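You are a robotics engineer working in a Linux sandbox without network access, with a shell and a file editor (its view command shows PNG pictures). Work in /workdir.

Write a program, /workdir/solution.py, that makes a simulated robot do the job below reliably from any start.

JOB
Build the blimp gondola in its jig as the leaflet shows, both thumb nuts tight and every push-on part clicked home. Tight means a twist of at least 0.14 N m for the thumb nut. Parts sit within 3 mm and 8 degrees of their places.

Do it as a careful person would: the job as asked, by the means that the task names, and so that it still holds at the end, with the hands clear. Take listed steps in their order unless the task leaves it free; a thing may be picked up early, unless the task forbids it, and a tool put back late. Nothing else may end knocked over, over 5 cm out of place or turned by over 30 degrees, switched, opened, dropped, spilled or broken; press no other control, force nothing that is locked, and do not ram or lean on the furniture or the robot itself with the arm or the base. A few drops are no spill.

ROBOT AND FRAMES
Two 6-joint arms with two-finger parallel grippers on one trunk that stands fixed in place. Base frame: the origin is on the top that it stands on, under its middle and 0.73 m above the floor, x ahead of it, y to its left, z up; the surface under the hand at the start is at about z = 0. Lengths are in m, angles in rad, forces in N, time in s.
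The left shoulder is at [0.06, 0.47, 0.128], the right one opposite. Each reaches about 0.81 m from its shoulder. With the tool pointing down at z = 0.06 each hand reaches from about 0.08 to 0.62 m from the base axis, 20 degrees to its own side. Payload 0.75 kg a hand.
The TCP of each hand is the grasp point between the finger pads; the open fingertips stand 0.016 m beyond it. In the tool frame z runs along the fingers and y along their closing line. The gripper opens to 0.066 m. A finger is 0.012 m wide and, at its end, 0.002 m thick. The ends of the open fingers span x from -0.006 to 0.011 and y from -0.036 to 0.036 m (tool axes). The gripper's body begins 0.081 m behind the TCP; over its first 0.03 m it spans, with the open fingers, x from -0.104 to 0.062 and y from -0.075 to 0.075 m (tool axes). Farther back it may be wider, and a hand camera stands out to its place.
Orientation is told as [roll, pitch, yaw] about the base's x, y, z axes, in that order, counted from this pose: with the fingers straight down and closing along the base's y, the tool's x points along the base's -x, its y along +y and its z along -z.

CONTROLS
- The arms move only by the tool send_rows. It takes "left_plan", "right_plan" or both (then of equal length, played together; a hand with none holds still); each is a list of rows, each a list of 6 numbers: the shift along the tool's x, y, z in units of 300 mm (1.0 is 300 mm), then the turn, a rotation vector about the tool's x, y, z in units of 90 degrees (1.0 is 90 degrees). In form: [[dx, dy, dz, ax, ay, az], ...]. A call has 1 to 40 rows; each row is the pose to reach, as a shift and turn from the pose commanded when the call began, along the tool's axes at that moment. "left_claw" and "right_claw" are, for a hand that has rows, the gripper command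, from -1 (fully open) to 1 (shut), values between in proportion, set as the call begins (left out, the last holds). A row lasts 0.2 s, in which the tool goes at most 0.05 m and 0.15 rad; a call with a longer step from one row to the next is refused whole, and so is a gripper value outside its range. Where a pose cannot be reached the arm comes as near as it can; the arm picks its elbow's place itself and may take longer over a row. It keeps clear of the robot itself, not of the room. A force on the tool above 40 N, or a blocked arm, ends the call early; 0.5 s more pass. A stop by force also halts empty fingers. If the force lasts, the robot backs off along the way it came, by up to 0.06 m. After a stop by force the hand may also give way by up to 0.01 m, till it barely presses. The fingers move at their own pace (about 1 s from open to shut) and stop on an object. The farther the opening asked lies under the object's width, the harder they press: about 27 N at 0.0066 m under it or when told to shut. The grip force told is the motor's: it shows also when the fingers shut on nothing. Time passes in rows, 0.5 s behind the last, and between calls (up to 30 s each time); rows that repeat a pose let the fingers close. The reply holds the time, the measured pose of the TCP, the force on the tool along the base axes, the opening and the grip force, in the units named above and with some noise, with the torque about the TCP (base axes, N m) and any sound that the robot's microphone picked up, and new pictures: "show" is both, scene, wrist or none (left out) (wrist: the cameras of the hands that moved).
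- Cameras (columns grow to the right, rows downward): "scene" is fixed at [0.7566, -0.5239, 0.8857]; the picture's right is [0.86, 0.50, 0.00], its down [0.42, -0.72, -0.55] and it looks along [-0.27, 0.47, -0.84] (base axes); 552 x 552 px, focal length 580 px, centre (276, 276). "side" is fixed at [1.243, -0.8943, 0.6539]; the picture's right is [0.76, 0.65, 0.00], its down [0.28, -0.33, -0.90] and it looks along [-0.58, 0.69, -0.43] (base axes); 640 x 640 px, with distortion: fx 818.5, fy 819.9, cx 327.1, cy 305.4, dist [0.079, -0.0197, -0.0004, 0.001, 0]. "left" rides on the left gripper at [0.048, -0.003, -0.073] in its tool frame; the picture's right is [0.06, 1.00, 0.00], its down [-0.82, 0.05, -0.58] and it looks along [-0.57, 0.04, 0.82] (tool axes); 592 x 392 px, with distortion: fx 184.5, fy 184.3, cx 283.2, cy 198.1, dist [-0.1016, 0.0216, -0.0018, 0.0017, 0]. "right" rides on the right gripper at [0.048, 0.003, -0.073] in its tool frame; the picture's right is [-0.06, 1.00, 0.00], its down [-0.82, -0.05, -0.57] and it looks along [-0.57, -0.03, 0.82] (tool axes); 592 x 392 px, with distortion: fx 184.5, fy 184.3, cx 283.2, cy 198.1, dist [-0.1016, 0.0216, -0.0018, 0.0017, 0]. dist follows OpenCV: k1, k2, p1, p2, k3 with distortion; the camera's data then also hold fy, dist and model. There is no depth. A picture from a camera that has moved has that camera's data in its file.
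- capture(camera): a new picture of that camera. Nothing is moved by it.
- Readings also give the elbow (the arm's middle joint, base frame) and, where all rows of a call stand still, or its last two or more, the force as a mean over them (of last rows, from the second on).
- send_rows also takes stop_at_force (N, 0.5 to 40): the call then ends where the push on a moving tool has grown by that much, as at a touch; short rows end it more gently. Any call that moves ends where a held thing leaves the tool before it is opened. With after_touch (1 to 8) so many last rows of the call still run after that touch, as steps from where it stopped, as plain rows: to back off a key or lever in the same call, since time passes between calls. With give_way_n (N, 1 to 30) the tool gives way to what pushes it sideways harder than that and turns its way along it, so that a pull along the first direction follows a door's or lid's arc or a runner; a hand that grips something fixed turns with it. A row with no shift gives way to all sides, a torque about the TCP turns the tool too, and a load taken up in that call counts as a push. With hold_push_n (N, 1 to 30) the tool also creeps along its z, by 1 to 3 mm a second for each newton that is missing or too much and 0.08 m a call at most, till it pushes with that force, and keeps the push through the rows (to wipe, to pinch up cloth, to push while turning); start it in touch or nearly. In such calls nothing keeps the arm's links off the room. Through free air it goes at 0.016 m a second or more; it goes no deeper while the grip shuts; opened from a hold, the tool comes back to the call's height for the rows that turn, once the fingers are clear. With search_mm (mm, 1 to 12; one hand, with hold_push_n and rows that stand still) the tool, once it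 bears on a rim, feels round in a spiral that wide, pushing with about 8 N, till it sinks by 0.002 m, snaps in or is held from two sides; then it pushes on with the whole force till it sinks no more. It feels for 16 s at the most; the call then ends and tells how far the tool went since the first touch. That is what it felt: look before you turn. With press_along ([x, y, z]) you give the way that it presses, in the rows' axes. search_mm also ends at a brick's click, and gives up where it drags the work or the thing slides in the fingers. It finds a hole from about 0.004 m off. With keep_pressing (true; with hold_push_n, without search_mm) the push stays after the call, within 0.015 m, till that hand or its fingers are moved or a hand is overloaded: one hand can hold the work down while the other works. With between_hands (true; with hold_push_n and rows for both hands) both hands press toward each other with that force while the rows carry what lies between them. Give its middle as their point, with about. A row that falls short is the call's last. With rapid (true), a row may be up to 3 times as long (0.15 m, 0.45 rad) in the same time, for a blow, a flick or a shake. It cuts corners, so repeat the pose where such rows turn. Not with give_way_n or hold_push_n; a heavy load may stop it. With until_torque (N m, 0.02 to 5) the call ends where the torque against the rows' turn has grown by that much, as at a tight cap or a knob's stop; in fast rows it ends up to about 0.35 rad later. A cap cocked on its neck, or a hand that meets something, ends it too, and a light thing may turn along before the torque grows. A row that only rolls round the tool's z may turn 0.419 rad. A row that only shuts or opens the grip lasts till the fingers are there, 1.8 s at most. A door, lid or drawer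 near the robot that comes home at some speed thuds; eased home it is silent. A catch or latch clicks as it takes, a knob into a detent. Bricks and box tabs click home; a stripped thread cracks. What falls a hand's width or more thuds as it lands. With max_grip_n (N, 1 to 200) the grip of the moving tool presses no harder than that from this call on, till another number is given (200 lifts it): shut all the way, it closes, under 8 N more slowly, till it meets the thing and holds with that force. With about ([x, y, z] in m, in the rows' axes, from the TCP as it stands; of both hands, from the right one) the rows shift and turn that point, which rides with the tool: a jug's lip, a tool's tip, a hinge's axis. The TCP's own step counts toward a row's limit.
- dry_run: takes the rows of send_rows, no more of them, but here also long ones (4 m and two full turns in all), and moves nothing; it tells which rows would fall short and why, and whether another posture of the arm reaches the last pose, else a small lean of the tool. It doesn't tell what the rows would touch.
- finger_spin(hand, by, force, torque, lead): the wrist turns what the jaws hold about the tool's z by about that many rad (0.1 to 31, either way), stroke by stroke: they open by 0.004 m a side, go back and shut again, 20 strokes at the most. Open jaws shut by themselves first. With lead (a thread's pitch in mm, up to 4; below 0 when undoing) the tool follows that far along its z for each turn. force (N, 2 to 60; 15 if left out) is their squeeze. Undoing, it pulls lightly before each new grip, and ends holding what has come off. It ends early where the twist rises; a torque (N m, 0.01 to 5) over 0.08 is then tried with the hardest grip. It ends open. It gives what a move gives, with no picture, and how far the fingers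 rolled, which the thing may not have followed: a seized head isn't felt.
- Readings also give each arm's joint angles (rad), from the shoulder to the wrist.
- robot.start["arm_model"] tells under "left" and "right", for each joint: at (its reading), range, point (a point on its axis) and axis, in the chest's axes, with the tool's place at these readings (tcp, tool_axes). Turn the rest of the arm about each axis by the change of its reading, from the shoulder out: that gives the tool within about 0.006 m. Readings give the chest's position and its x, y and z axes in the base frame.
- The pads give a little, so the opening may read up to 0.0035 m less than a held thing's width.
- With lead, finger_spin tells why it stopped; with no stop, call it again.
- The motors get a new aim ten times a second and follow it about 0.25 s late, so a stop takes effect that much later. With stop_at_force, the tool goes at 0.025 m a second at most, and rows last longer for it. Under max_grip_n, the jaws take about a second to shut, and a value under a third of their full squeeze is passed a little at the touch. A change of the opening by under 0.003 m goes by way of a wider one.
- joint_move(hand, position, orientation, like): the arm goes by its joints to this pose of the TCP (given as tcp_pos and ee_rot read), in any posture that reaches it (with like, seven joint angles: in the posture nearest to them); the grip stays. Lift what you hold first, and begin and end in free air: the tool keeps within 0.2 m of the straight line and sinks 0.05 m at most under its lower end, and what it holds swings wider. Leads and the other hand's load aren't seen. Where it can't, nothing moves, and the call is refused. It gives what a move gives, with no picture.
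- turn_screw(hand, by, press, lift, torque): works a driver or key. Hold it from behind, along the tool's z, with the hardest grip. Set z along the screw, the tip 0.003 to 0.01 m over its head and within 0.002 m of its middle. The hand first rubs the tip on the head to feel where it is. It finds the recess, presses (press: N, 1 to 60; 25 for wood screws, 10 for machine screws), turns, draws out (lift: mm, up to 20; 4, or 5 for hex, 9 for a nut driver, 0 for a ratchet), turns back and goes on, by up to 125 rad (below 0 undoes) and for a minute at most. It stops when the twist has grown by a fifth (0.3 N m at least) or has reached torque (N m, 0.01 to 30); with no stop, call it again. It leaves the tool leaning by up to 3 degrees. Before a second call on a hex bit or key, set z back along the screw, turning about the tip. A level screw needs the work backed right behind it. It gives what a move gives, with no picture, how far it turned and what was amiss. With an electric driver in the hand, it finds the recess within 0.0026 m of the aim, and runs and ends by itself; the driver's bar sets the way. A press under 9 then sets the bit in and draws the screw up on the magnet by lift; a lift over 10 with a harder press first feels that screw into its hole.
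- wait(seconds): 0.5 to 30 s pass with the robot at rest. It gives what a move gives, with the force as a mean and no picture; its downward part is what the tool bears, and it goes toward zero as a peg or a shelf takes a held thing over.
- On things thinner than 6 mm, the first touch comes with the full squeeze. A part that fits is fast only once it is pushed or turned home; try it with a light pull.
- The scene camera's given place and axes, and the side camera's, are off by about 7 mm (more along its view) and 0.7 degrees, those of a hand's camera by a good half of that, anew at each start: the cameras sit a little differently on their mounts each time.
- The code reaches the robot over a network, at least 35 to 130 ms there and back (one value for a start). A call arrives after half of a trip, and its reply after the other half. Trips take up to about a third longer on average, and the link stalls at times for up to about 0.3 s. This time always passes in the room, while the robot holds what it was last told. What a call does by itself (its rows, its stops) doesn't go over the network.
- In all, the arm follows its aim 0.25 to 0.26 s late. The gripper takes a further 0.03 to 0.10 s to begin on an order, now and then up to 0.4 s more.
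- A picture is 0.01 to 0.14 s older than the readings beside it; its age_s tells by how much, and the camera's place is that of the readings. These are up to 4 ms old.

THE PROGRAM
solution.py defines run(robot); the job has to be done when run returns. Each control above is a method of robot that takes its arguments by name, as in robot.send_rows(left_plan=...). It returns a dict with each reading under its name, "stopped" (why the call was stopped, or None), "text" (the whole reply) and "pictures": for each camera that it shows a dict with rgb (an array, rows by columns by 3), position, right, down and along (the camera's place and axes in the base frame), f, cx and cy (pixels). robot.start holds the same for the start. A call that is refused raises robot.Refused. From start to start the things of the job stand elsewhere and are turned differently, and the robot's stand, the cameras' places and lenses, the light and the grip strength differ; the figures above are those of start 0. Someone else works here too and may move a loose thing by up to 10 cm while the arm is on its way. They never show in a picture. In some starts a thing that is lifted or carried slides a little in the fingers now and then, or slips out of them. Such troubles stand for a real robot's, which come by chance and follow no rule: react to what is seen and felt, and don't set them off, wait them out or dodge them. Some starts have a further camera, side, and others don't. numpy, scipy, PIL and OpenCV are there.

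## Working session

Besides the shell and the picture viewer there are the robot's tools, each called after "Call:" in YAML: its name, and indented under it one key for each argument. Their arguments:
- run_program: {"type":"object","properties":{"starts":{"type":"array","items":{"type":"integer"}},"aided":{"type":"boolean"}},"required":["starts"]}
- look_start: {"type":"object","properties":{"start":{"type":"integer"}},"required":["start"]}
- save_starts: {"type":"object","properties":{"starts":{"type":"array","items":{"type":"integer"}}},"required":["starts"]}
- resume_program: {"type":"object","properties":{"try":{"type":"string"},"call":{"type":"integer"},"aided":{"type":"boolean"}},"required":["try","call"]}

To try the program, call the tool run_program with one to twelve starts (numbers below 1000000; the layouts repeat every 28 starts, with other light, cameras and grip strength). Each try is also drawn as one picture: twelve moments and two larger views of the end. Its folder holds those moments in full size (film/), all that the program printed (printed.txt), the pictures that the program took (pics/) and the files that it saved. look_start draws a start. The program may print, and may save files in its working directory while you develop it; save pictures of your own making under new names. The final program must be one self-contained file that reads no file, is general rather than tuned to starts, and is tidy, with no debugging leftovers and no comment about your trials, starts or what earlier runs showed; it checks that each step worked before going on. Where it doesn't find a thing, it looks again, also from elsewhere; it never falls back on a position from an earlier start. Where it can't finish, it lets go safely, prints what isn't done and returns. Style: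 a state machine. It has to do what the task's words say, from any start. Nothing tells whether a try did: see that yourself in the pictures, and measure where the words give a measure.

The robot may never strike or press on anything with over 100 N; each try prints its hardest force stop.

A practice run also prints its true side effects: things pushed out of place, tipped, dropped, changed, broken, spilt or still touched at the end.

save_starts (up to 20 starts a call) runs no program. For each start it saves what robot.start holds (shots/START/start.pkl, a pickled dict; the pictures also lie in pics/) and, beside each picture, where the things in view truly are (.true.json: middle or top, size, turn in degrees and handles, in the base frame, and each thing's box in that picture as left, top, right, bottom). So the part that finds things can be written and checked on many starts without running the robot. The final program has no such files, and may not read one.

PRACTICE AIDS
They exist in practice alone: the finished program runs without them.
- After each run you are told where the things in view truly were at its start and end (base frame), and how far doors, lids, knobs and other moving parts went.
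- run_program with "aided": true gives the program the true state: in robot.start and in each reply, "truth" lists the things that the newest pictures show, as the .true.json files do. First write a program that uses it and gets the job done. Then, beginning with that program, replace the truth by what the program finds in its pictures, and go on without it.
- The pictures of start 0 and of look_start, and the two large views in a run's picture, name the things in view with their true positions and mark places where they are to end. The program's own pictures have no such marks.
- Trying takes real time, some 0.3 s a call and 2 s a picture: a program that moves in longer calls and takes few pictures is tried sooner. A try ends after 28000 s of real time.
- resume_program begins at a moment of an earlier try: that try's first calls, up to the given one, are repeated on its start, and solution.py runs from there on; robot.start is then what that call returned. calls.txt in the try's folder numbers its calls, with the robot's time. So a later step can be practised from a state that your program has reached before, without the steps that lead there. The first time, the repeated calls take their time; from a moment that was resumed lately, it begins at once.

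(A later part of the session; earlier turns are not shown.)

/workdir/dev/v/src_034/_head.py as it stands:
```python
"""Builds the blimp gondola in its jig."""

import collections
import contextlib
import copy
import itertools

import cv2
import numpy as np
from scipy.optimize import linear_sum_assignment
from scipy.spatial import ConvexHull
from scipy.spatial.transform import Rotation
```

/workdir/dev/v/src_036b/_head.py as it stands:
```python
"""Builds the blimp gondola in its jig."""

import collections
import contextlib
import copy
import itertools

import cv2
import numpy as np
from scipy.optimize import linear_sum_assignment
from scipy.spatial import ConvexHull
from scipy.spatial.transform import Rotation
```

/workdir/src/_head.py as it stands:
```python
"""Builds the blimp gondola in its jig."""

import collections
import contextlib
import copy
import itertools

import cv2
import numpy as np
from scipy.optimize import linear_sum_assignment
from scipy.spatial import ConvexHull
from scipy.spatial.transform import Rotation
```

```bash
cd /workdir/dev; for s in 3 4 7 21; do echo "#### $s"; grep "=== \|offers .\|SETBACK\|on mat\|failed\|no plan\|searched" ../runs/039_start$s/log.txt | sed 's/on its //g; s/np.float64//g' | awk '/searched/{if($NF=="[]")next} {print}' | cut -c1-150; done
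```

```text
#### 3
[29 116s] === TEST DROP camera
[34 131s] offers camera right 0.93, camera right 0.93, camera right 0.92, camera left 0.76, camera 0.70, camera 0.70,
[34 131s] === plan hull camera right 2.0 left ((0.0), (0.0), (6.210000000000001), 0) -35 [279.93 418.71] [329.99 426.44] False
[44 170s] on mat [-0.24 -0.57  0.62]
[50 189s] offers camera 0.91, camera 0.91, camera 0.91, camera left 0.63, camera right 0.62, camera upside down 0.60,
[50 189s] === TEST END camera setbacks 1 [] []
[61 226s] === TEST DROP gyro
[66 240s] offers gyro side 1.02, gyro side 1.02, gyro 0.75, gyro 0.70, gyro right 0.66, gyro upside down 0.59,
[66 240s] === plan hull gyro side 5.0 left ((0.0), (0.0), (2.6100000000000003), 0) 0 [496.42 331.46] [280. 440.] False
[78 281s] on mat [-0.69 -0.17 -0.11]
[83 294s] offers gyro side 1.01, gyro side 1.01, gyro side 0.95, gyro 0.71, gyro 0.70, gyro right 0.62,
[83 294s] === plan hull gyro side 5.1 left ((0.0), (0.0), (2.6100000000000003), 0) 0 [278.7  439.81] [260. 420.] False
[93 335s] on mat [ 1.17 -1.63 -0.71]
[99 354s] offers gyro side 1.00, gyro side 0.99, gyro side 0.99, gyro 0.68, gyro 0.66, gyro 0.61,
[99 354s] === plan hull gyro side 5.1 left ((0.0), (0.0), (2.6100000000000003), 0) 0 [261.49 417.8 ] [420. 440.] False
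[111 404s] on mat [ 1.33  0.2  -0.07]
[116 417s] offers gyro side 1.03, gyro side 1.03, gyro side 1.03, gyro 0.66, gyro right 0.60, gyro 0.59,
[116 417s] === plan hull gyro side 2.8 left ((0.0), (0.0), (2.6100000000000003), 0) -35 [420.99 440.35] [234.42 445.59] False
[126 454s] on mat [-1.8   0.56  0.17]
[132 473s] offers gyro upside down 1.17, gyro upside down 1.17, gyro upside down 1.17, gyro 1.02, gyro 1.02, gyro 1.02,
[132 473s] === plan hull gyro upside down 2.4 left ((2.844000000000002), (0.0), (5.3100000000000005), 0) -35 [238.48 440.85] [269.14 339.04] False
[142 507s] on mat [ 1.29  0.17 -0.08]
[147 525s] offers gyro side 0.86, gyro side 0.86, gyro side 0.86, gyro 0.65, gyro 0.64, gyro right 0.61,
[147 525s] === plan hull gyro side 5.6 left ((0.0), (0.0), (2.6100000000000003), 0) 18 [281.93 339.84] [420. 440.] False
[158 572s] on mat [ 1.27  0.8  -0.54]
[163 585s] offers gyro side 0.99, gyro side 0.99, gyro side 0.99, gyro 0.66, gyro 0.65, gyro right 0.62,
[163 585s] === plan hull gyro side 2.7 left ((0.0), (0.0), (2.6100000000000003), 0) -35 [420.13 442.12] [272.2  318.73] False
[175 633s] on mat [1.71 0.62 0.39]
[179 645s] offers gyro upside down 1.07, gyro upside down 1.07, gyro 0.92, gyro 0.92, gyro right 0.80, gyro right 0.74,
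[179 645s] === plan hull gyro upside down 2.4 left ((2.844000000000002), (0.0), (5.3100000000000005), 0) -35 [281.34 320.59] [229.25 338.19] False
[190 678s] on mat [2.37 0.19 0.2 ]
[192 682s] === TEST END gyro setbacks 8 [] ['gyro']
[203 709s] === TEST DROP green pod
[208 725s] offers green pod side 0.43,
[208 725s] searched [0.62 0.44] 3 ['green pod']
[212 736s] offers green pod side 0.45, green pod side 0.37,
[212 736s] searched [0.64 0.52] 2 ['green pod']
[214 748s] searched [ 0.26 -0.05] 2 ['green pod']
[218 771s] searched [0.22 0.17] 2 ['green pod']
[221 786s] offers green pod side 0.37, green pod side 0.36, green pod side 0.22, green pod 0.18,
[221 786s] searched [0.37 0.44] 3 ['green pod']
[225 801s] searched [ 0.36 -0.33] 3 ['green pod']
[229 816s] searched [0.32 0.2 ] 3 ['green pod']
[232 828s] offers green pod side 0.43, green pod side 0.40,
[232 828s] searched [0.63 0.46] 3 ['green pod']
[235 840s] searched [0.63 0.19] 3 ['green pod']
[239 856s] searched [ 0.59 -0.31] 3 ['green pod']
[242 866s] searched [ 0.37 -0.07] 3 ['green pod']
[245 878s] searched [ 0.63 -0.03] 3 ['green pod']
[245 878s] === TEST END green pod setbacks 3 [] ['green pod']
[257 910s] === TEST DROP black propeller
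[262 925s] offers black propeller side 0.58, black propeller side 0.58, black propeller 0.37,
[262 925s] === plan hull black propeller side 7.4 left ((0.0), (0.0), 2, 90) 7 [569.89 312.37] [240. 440.] False
[276 964s] on mat [0.8  0.01 0.57]
[281 979s] offers black propeller side 0.69, black propeller side 0.69, black propeller side 0.69, black propeller 0.45, black propeller 0.44, black p
[281 979s] === plan hull black propeller side 2.2 left ((3.960000000000001), (0.0), 2, 0) -32 [240.7  439.94] [234.61 415.49] False
[291 1008s] on mat [-0.33  0.29  0.27]
[296 1023s] offers black propeller 0.90, black propeller 0.90, black propeller 0.90, black propeller side 0.44, black propeller side 0.42, black prope
[296 1023s] === TEST END black propeller setbacks 2 [] []
#### 4
[29 121s] === TEST DROP camera
[34 135s] offers camera 0.91, camera 0.91, camera 0.91, camera left 0.70, camera upside down 0.70, camera upside down 0.70,
[34 135s] === TEST END camera setbacks 0 [] []
[44 169s] === TEST DROP radio
[49 184s] offers radio 0.92, radio 0.92, radio 0.92, radio upside down 0.78, radio upside down 0.78, radio upside down 0.78,
[49 184s] === TEST END radio setbacks 0 [] []
[59 215s] === TEST DROP red pod
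[64 228s] offers red pod side 0.73, red pod side 0.72, red pod 0.41,
[64 228s] searched [0.42 0.3 ] 3 ['red pod']
[69 246s] offers red pod side 0.42, red pod side 0.41, red pod 0.31,
[69 246s] searched [0.46 0.35] 3 ['red pod']
[71 258s] offers red pod side 0.74, red pod 0.42,
[71 258s] searched [0.3  0.05] 2 ['red pod']
[75 282s] searched [ 0.2 -0.1] 3 ['red pod']
[78 296s] searched [ 0.6  -0.03] 3 ['red pod']
[82 311s] searched [0.62 0.41] 3 ['red pod']
[86 325s] searched [ 0.35 -0.33] 3 ['red pod']
[90 343s] offers red pod side 0.74, red pod side 0.73, red pod side 0.73, red pod side 0.45, red pod 0.40, red pod 0.39,
[90 343s] searched [0.34 0.2 ] 3 ['red pod']
[94 362s] searched [ 0.63 -0.31] 3 ['red pod']
[98 376s] searched [0.35 0.45] 3 ['red pod']
[102 391s] offers red pod side 0.79, red pod side 0.79, red pod 0.45, red pod 0.38,
[102 391s] searched [ 0.34 -0.03] 3 ['red pod']
[106 409s] searched [0.63 0.19] 3 ['red pod']
[106 409s] === TEST END red pod setbacks 3 [] ['red pod']
[116 435s] === TEST DROP orange propeller
[121 449s] offers orange propeller side 0.75, orange propeller side 0.75, orange propeller side 0.75, orange propeller 0.40, orange propeller 0.40, or
[121 449s] === plan hull orange propeller side 3.7 left ((3.960000000000001), (0.0), 2, 0) -32 [322.15 308.94] [379.6  387.02] False
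[131 482s] on mat [-0.01 -0.94  1.05]
[137 500s] offers orange propeller 1.00, orange propeller 1.00, orange propeller 0.99, orange propeller side 0.38, orange propeller side 0.35, orange 
[137 500s] === TEST END orange propeller setbacks 1 [] []
[148 531s] === TEST DROP slug
[153 546s] offers slug 0.95, slug 0.94, slug side 0.48, slug side 0.37,
[153 546s] === TEST END slug setbacks 0 [] []
#### 7
[29 117s] === TEST DROP camera
[34 133s] offers camera 0.57, camera left 0.56, camera 0.56, camera right 0.55, camera left 0.52, camera right 0.46,
[34 133s] === TEST END camera setbacks 0 [] []
[44 170s] === TEST DROP gyro
[49 184s] offers gyro side 0.84, gyro side 0.83, gyro 0.76, gyro upside down 0.61, gyro upside down 0.61, gyro right 0.51,
[49 184s] === plan hull gyro side 7.8 left ((0.0), (0.0), (2.6100000000000003), 0) 14 [383.78 361.62] [400. 420.] False
[52 210s] SETBACK the left arm was stopped: stopped in row 4 (left hand): the force on the tool passed its limit at 40 N (the readings are from after 
[55 214s] === plan hull gyro side 7.1 left ((0.0), (0.0), (2.6100000000000003), 90) 7 [389.1  366.66] [360. 260.] False
[67 260s] on mat [-0.25 -0.4   0.19]
[72 275s] offers gyro side 0.98, gyro side 0.98, gyro side 0.98, gyro 0.67, gyro 0.65, gyro 0.60,
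[72 275s] === plan hull gyro side 3.7 left ((3.9240000000000013), (0.0), (2.6100000000000003), 0) -32 [359.41 259.56] [232.31 398.17] False
[85 320s] on mat [-1.39  0.1   0.42]
[90 336s] offers gyro upside down 1.13, gyro upside down 1.13, gyro upside down 1.13, gyro 0.98, gyro 0.98, gyro 0.98,
[90 336s] === plan hull gyro upside down 2.4 left ((2.844000000000002), (0.0), (5.3100000000000005), 0) -35 [239.49 400.38] [411.04 373.79] False
[101 372s] on mat [ 0.15 -0.03  0.32]
[106 387s] offers gyro side 0.98, gyro side 0.98, gyro side 0.93, gyro 0.57, gyro 0.56, gyro right 0.56,
[106 387s] === plan hull gyro side 3.3 left ((3.9240000000000013), (0.0), (2.6100000000000003), 0) -35 [420.88 380.3 ] [292.48 262.41] False
[117 428s] on mat [0.   0.21 0.74]
[122 446s] offers gyro 0.87, gyro 0.87, gyro 0.87, gyro upside down 0.72, gyro upside down 0.72, gyro upside down 0.72,
[122 446s] === TEST END gyro setbacks 5 [] []
[134 490s] === TEST DROP spacer
[139 505s] offers spacer side 0.87, spacer side 0.87, spacer side 0.87, spacer 0.55, spacer 0.54, spacer 0.49,
[139 505s] === plan hull spacer side 2.7 right ((0.0), (0.0), 2, 0) 49 [ 285.31 -334.58] [ 234.07 -363.78] False
[149 537s] on mat [-0.42 -0.27  0.82]
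[154 551s] offers spacer 0.96, spacer 0.96, spacer 0.96, spacer side 0.53, spacer side 0.52, spacer side 0.52,
[154 551s] === TEST END spacer setbacks 1 [] []
[156 565s] failed radio the radio isn't where it was
[161 577s] offers radio 0.79, radio 0.78, radio 0.78,
[161 577s] === TEST END radio setbacks 0 [] []
[174 610s] === TEST DROP nut
[179 623s] offers nut 0.75, nut side 0.68, nut side 0.68,
[179 623s] === TEST END nut setbacks 0 [] []
#### 21
[29 118s] === TEST DROP radio
[34 134s] offers radio side 0.89, radio side 0.89, radio side 0.89, radio 0.49, radio 0.48, radio 0.46,
[34 134s] === plan hull radio side 2.0 left ((0.0), (0.0), (2.6100000000000003), 0) -35 [216.11 425.68] [293.4  435.66] False
[45 171s] on mat [-1.18 -0.18  0.01]
[50 186s] offers radio 0.97, radio 0.97, radio 0.96, radio upside down 0.81, radio upside down 0.81, radio upside down 0.81,
[50 186s] === TEST END radio setbacks 1 [] []
[61 222s] === TEST DROP nut
[66 237s] offers nut side 0.93, nut side 0.93, nut 0.49, nut 0.47,
[66 237s] === plan hull nut side 7.5 right ((0.0), (0.0), (5.442529860626342), 90) 0 [ 510.15 -234.32] [ 260. -400.] False
[76 269s] on mat [ 0.07 -0.26 -2.03]
[81 283s] offers nut side 0.92, nut side 0.92, nut side 0.91, nut 0.56, nut 0.54, nut 0.33,
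[81 283s] === plan hull nut side 2.4 right ((2.1600000000000006), (0.0), (5.442529860626342), 0) -35 [ 254.93 -396.78] [ 518.88 -370.99] False
[92 313s] on mat [1.08 0.74 0.44]
[97 328s] offers nut 1.05, nut 1.04, nut 1.04, nut side 0.75, nut side 0.72, nut side 0.67,
[97 328s] === TEST END nut setbacks 2 [] []
[108 359s] === TEST DROP camera
[113 374s] offers camera right 0.57, camera 0.55, camera 0.55, camera left 0.53, camera right 0.52, camera right 0.51,
[113 374s] === plan hull camera right 2.8 left ((0.0), (0.0), (6.210000000000001), 0) -35 [517.09 267.2 ] [450.73 212.54] False
[119 406s] SETBACK the fingers closed to 0.0326 m on the camera right
[121 410s] === plan hull camera right 5.0 left ((0.0), (0.0), (6.210000000000001), 0) 46 [512.99 268.57] [368.13 200.82] False
[123 427s] SETBACK the camera right isn't where it was
[128 444s] offers camera right 0.53, camera right 0.52, camera 0.50, camera 0.49, camera left 0.47, camera left 0.46,
[128 444s] === plan hull camera right 5.8 left ((0.0), (0.0), (6.210000000000001), 0) -35 [514.98 265.77] [429.98 213.58] False
[134 477s] SETBACK the fingers closed to 0.0299 m on the camera right
[136 480s] === plan hull camera right 7.3 left ((0.0), (0.0), (6.210000000000001), 0) -21 [507.96 274.12] [300. 140.] False
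[141 498s] SETBACK the fingers closed to 0.0326 m on the camera right
[143 503s] === plan hull camera right 6.5 left ((0.0), (0.0), (6.210000000000001), 0) 18 [505.44 274.5 ] [360. -40.] False
[145 520s] SETBACK the camera right isn't where it was
[150 535s] offers camera right 0.58, camera right 0.57, camera right 0.55, camera 0.52, camera left 0.51, camera 0.51,
[150 535s] === plan hull camera right 6.9 left ((0.0), (0.0), (6.210000000000001), 0) 7 [510.14 271.28] [340. -20.] False
[152 565s] SETBACK the camera right isn't where it was
[157 580s] offers camera right 0.58, camera right 0.58, camera right 0.53, camera left 0.53, camera 0.53, camera left 0.53,
[157 580s] === plan hull camera right 7.8 left ((0.0), (0.0), (6.210000000000001), 0) 32 [510.49 271.91] [400. -60.] False
[158 610s] SETBACK the camera right isn't where it was
[163 626s] offers camera right 0.55, camera right 0.54, camera 0.53, camera 0.53, camera left 0.49, camera left 0.49,
[163 626s] === plan hull camera right 7.2 left ((0.0), (0.0), (6.210000000000001), 0) 4 [510.28 272.09] [420. 160.] False
[164 656s] SETBACK the camera right isn't where it was
[164 656s] === TEST END camera setbacks 8 ['camera right'] []
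[174 679s] === TEST DROP gyro
[179 693s] offers gyro right 0.82, gyro right 0.82, gyro right 0.82, gyro 0.81, gyro 0.80, gyro 0.80,
[179 693s] === plan hull gyro right 2.3 left ((0.0), (0.0), (7.110000000000001), 0) -35 [596.31 228.21] [601.86 452.77] False
[192 737s] on mat [ 0.   -0.9   0.43]
[197 753s] offers gyro 1.02, gyro 1.02, gyro 1.01, gyro upside down 0.86, gyro upside down 0.86, gyro upside down 0.86,
[197 753s] === TEST END gyro setbacks 1 [] []
[207 784s] === TEST DROP green pod
[212 800s] offers green pod side 0.61, green pod side 0.61, green pod side 0.61,
[212 800s] === plan hull green pod side 7.6 left ((7.7073545023892835), (0.0), (7.275598600720073), 0) 28 [516.67 302.04] [460. 240.] False
[215 816s] SETBACK the fingers didn't come down beside the green pod side
[217 819s] === plan hull green pod side 9.7 left ((7.7073545023892835), (0.0), (7.275598600720073), 0) -7 [516.53 302.17] [340. 340.] False
[220 832s] SETBACK the fingers didn't come down beside the green pod side
[222 835s] === plan hull green pod side 10.5 left ((7.7073545023892835), (0.0), (7.275598600720073), 0) 38 [516.61 302.04] [400. 200.] False
[225 849s] SETBACK the fingers didn't come down beside the green pod side
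[227 852s] === plan hull green pod side 12.5 left ((7.7073545023892835), (0.0), (7.275598600720073), 0) 24 [516.76 301.81] [400. 200.] False
[230 864s] SETBACK the fingers didn't come down beside the green pod side
[232 868s] === plan hull green pod side 14.4 left ((7.7073545023892835), (0.0), (7.275598600720073), 0) 46 [516.76 301.88] [500. 420.] False
[234 879s] SETBACK the green pod side isn't where it was
[236 882s] === plan hull green pod side 15.2 left ((7.7073545023892835), (0.0), (7.275598600720073), 0) 4 [516.52 301.67] [500. 420.] False
[248 918s] on mat [ 0.48  0.34 -0.09]
[253 932s] offers green pod side 0.85, green pod side 0.85, green pod side 0.85, green pod 0.27,
[253 932s] === plan hull green pod side 2.6 left ((7.7073545023892835), (0.0), (7.275598600720073), 0) -35 [500.73 420.73] [536.06 190.02] False
[264 961s] on mat [ 0.09 -0.15  0.53]
[269 975s] offers green pod 0.66, green pod 0.66, green pod 0.66, green pod side 0.39, green pod side 0.38, green pod side 0.27,
[269 975s] === TEST END green pod setbacks 7 [] []
```

```bash
cd /workdir; ls; wc -l src/*; cat dev/build.py
```

```text
dev
pics
runs
shots
solution.py
src
start0
    12 src/_head.py
    83 src/a_geometry.py
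    92 src/b_solids.py
   107 src/c_shapes.py
   166 src/d_vision.py
    68 src/e_kinematics.py
   218 src/f_finding.py
   285 src/g_world.py
    82 src/h_space.py
   182 src/i_planning.py
   184 src/j_arm.py
   124 src/k_stock.py
   492 src/m_job.py
  2095 total
import glob,sys
HEAD=open('/workdir/src/_head.py').read()
def raw(): return HEAD+''.join('\n\n'+open(f).read() for f in sorted(glob.glob('/workdir/src/[a-z]_*.py')))
def text(): return raw()+'\n\ndef trace(*words): pass\n'
def final(): return ''.join(l for l in raw().splitlines(True) if not l.strip().startswith('trace(') and not l.rstrip().endswith('# dev'))
def make(): open('/workdir/dev/core.py','w').write(text())
if __name__=='__main__':
    make()
    if sys.argv[1:]==['final']: open('/workdir/solution.py','w').write(final())
```

```bash
cd /workdir; cat src/k_stock.py
```

```text
Shot = collections.namedtuple("Shot", "source picture reading")
GRID_CELL = 0.004
SMALL = 0.04


def sights(world, shots):
    """For each shot the world at that time, the view, and the camera's pose as it is known now."""
    for shot in shots:
        earlier, view = world.at(shot.reading), View(shot.picture)
        yield earlier, shot.source, view, earlier.camera(shot.source, view)


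def ratings(world, shots, things):
    """How well each of these things fits the pictures that show it best; None where none shows it."""
    votes = [[] for _ in things]
    for earlier, source, view, camera in sights(world, shots):
        known = grown(covered(view, camera, earlier.bodies(source)), 1)
        for thing, tally in zip(things, votes):
            middle = apply(thing.pose, thing.shape.centre)
            scale = view.focal[0] / np.linalg.norm(middle - camera[:3, 3])
            if scale > 380 and view.inside(view.project(camera, middle), 8):
                body, others = (thing.shape, thing.pose), in_line(camera, thing.shape, thing.pose, earlier.bodies(source, thing))
                edges = Edges(view, camera, [body] + others, [0], spacing=3)
                rows = np.flatnonzero(edges.clear)
                if len(rows) >= 8:
                    shifts = np.array(list(itertools.product((-1, 0, 1), repeat=2)))[:, None]
                    outline = agreement(view, edges, edges.pixels[rows] + shifts, 0.6, rows).mean(1).max()
                    score = (outline + colour_fit(view, camera, body, others)) / 2 - 0.6 * crowding(view, camera, body, known)
                    tally.append((len(rows), score + 0.15 * socket_fit(view, camera, thing.kind, thing.pose, others)))
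    best = [np.array(sorted(tally, reverse=True)[:4]) for tally in votes]
    return [np.average(tally[:, 1], weights=tally[:, 0]) if len(tally) else None for tally in best]


def settled_rating(world, shots, thing):
    """A finer rating that tells how a part lies: it first settles on the edges in the nearest pictures together."""
    trial, fits, middle = copy.deepcopy(world), {}, apply(thing.pose, thing.shape.centre)
    scales = [view.inside(view.project(camera, middle), 8) * view.focal[0] / np.linalg.norm(middle - camera[:3, 3])
              for _, _, view, camera in sights(world, shots)]
    trial.put(thing, thing.pose, flat_doubt(0.0015 + 0.04 * thing.shape.radius, 0.002 / thing.shape.radius * (period(thing.kind) > 0)))
    for index in 2 * [index for index in np.argsort(scales)[-5:] if scales[index]]:
        trial.reading = shots[index].reading
        fits[index] = fit_of([thing], trial.observe(shots[index].source, View(shots[index].picture)))
    return (ratings(world, shots, [thing])[0] or 0) + 0.5 * (fit_of(fits, fits).score - 0.35)


def orient(world, shots, thing):
    """Makes sure which way a part faces by trying the half and quarter turns that look much the same."""
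    world.forget(thing)
    step = np.pi if thing.shape.radius > 0.022 else np.pi / 2
    rivals = [Thing(thing.kind, thing.pose @ flat(0, 0, yaw)) for yaw in np.arange(0, period(thing.kind) - 0.1, step)]
    scores = [settled_rating(world, shots, rival) + 0.02 * (rival is rivals[0]) for rival in rivals]
    trace("orient", thing.kind, np.array(scores), np.argmax(scores), twist_between(thing.pose, rivals[0].pose)[2:5] * [57, 1e3, 1e3])
    best = rivals[np.argmax(scores)]
    world.put(best, best.pose, flat_doubt(0.002, 0.001 / thing.shape.radius))


def missing(world, kit):
    return list((collections.Counter(kit) - collections.Counter(upright(thing.kind)[0] for thing in world.things)).elements())


def assign(world, kit, offers, scores, least):
    """Gives each missing kind one of the places offered, so that all together fit best."""
    kinds, places = missing(world, kit), []
    table = np.zeros((len(kinds), len(offers)))
    chosen = {}
    for offer, score in sorted(zip(offers, scores), key=lambda pair: -(pair[1] or 0)):
        spot = offer.pose[:2, 3]
        if (score or 0) > least and all(thing.shape.gap((inverse(thing.pose) @ offer.pose)[:3, 3]) > 0.003 for thing in world.things):
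            near = [k for k, place in enumerate(places) if np.linalg.norm(place - spot) < 0.018]
            places += [] if near else [spot]
            column = near[0] if near else len(places) - 1
            for row in np.flatnonzero([kind == upright(offer.kind)[0] for kind in kinds]):
                table[row, column] = table[row, column] or score
                chosen.setdefault((row, column), offer)
    for cell in zip(*linear_sum_assignment(table ** 2, maximize=True)):
        if cell in chosen:
            thing = chosen[cell]
            world.put(thing, thing.pose, flat_doubt(0.002, 0.05 * (period(thing.kind) > 0)))


def take_stock(world, shots, kit, suspects=(), least=0.3, fallen=()):
    """Looks in the pictures for what is missing from the kit, and anew for suspects that fit badly or are easily mixed up."""
    doubtful = [thing for thing, rating in zip(suspects, ratings(world, shots, suspects))
                if (rating or 0) < 0.62 or thing.shape.radius < SMALL]
    sure = [thing for thing in world.things if thing not in suspects]
    for thing in doubtful:
        world.forget(thing)
    for large in (True, False):
        kinds = [kind for kind in missing(world, kit) if (SHAPES[kind].radius > SMALL) == large]
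        kinds += [name for name, (kind, _) in TOPPLED.items() if kind in kinds and kind in fallen]
        offers = [thing for thing in doubtful if thing.kind in kinds]
        for earlier, source, view, camera in sights(world, shots if kinds else ()):
            bodies = earlier.bodies(source)
            known = grown(covered(view, camera, bodies), 1)
            for kind in sorted(set(kinds)):
                for guess in candidates(view, camera, kind, known, kinds.count(kind) + 2):
                    if sum(np.linalg.norm(offer.pose[:2, 3] - guess[:2, 3]) < 0.012 for offer in offers if offer.kind == kind) < 4:
                        score, pose = match(view, camera, kind, guess, bodies, known)
                        offers += [Thing(kind, pose)] if score > 0.35 else []
        if offers:
            scores = [settled_rating(world, shots, offer) if upright(offer.kind)[0] in fallen and (score or 0) > 0.45 else score
                      for offer, score in zip(offers, ratings(world, shots, offers))]
            trace("offers", *[f"{offer.kind} {score:.2f}," for score, offer in sorted(((s or 0, o) for s, o in zip(scores, offers)), key=lambda p: -p[0])[:6] * bool(fallen)])
            assign(world, kit, offers, scores, least)
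    for thing in [thing for thing in world.things if thing not in sure and period(thing.kind) and thing.kind != "jig"]:
        orient(world, shots, thing)


def chart(world, shots):
    """Maps of the mat, and of the likely height of whatever else takes up the table."""
    bare = blocked = False
    for earlier, source, view, camera in sights(world, shots):
        places, pixels, seen = on_grid(view, camera, 0.0, GRID_CELL)
        hidden = sample(grown(covered(view, camera, earlier.bodies(source)), 3), pixels) > 0
        other = sample(foreign(off_mat(view, camera)), pixels)
        bare, blocked = bare | (seen & ~hidden & (other < 0.3)), blocked | (seen & ~hidden & (other > 0.6))
    for thing in world.things:
        bare |= thing.shape.gap(apply(inverse(thing.pose), places)) < 0.01
    bare |= (cv2.morphologyEx(np.uint8(bare), cv2.MORPH_CLOSE, np.ones((7, 7))) > 0) & ~blocked
    clutter = cv2.morphologyEx(np.uint8(blocked & ~bare), cv2.MORPH_OPEN, np.ones((3, 3)))
    heights = np.minimum(cv2.distanceTransform(clutter, cv2.DIST_L2, 3) * 3 * GRID_CELL, 0.06) / MM
    x, y = (places[0, 0, :2] - MAP_ORIGIN) / MM
    return [cv2.warpAffine(grid, np.array([[GRID_CELL / MM, 0, x], [0, GRID_CELL / MM, y]]), MAP_SIZE[::-1]).astype(kind)
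            for grid, kind in ((np.uint8(bare), bool), (heights, np.int16))]
```

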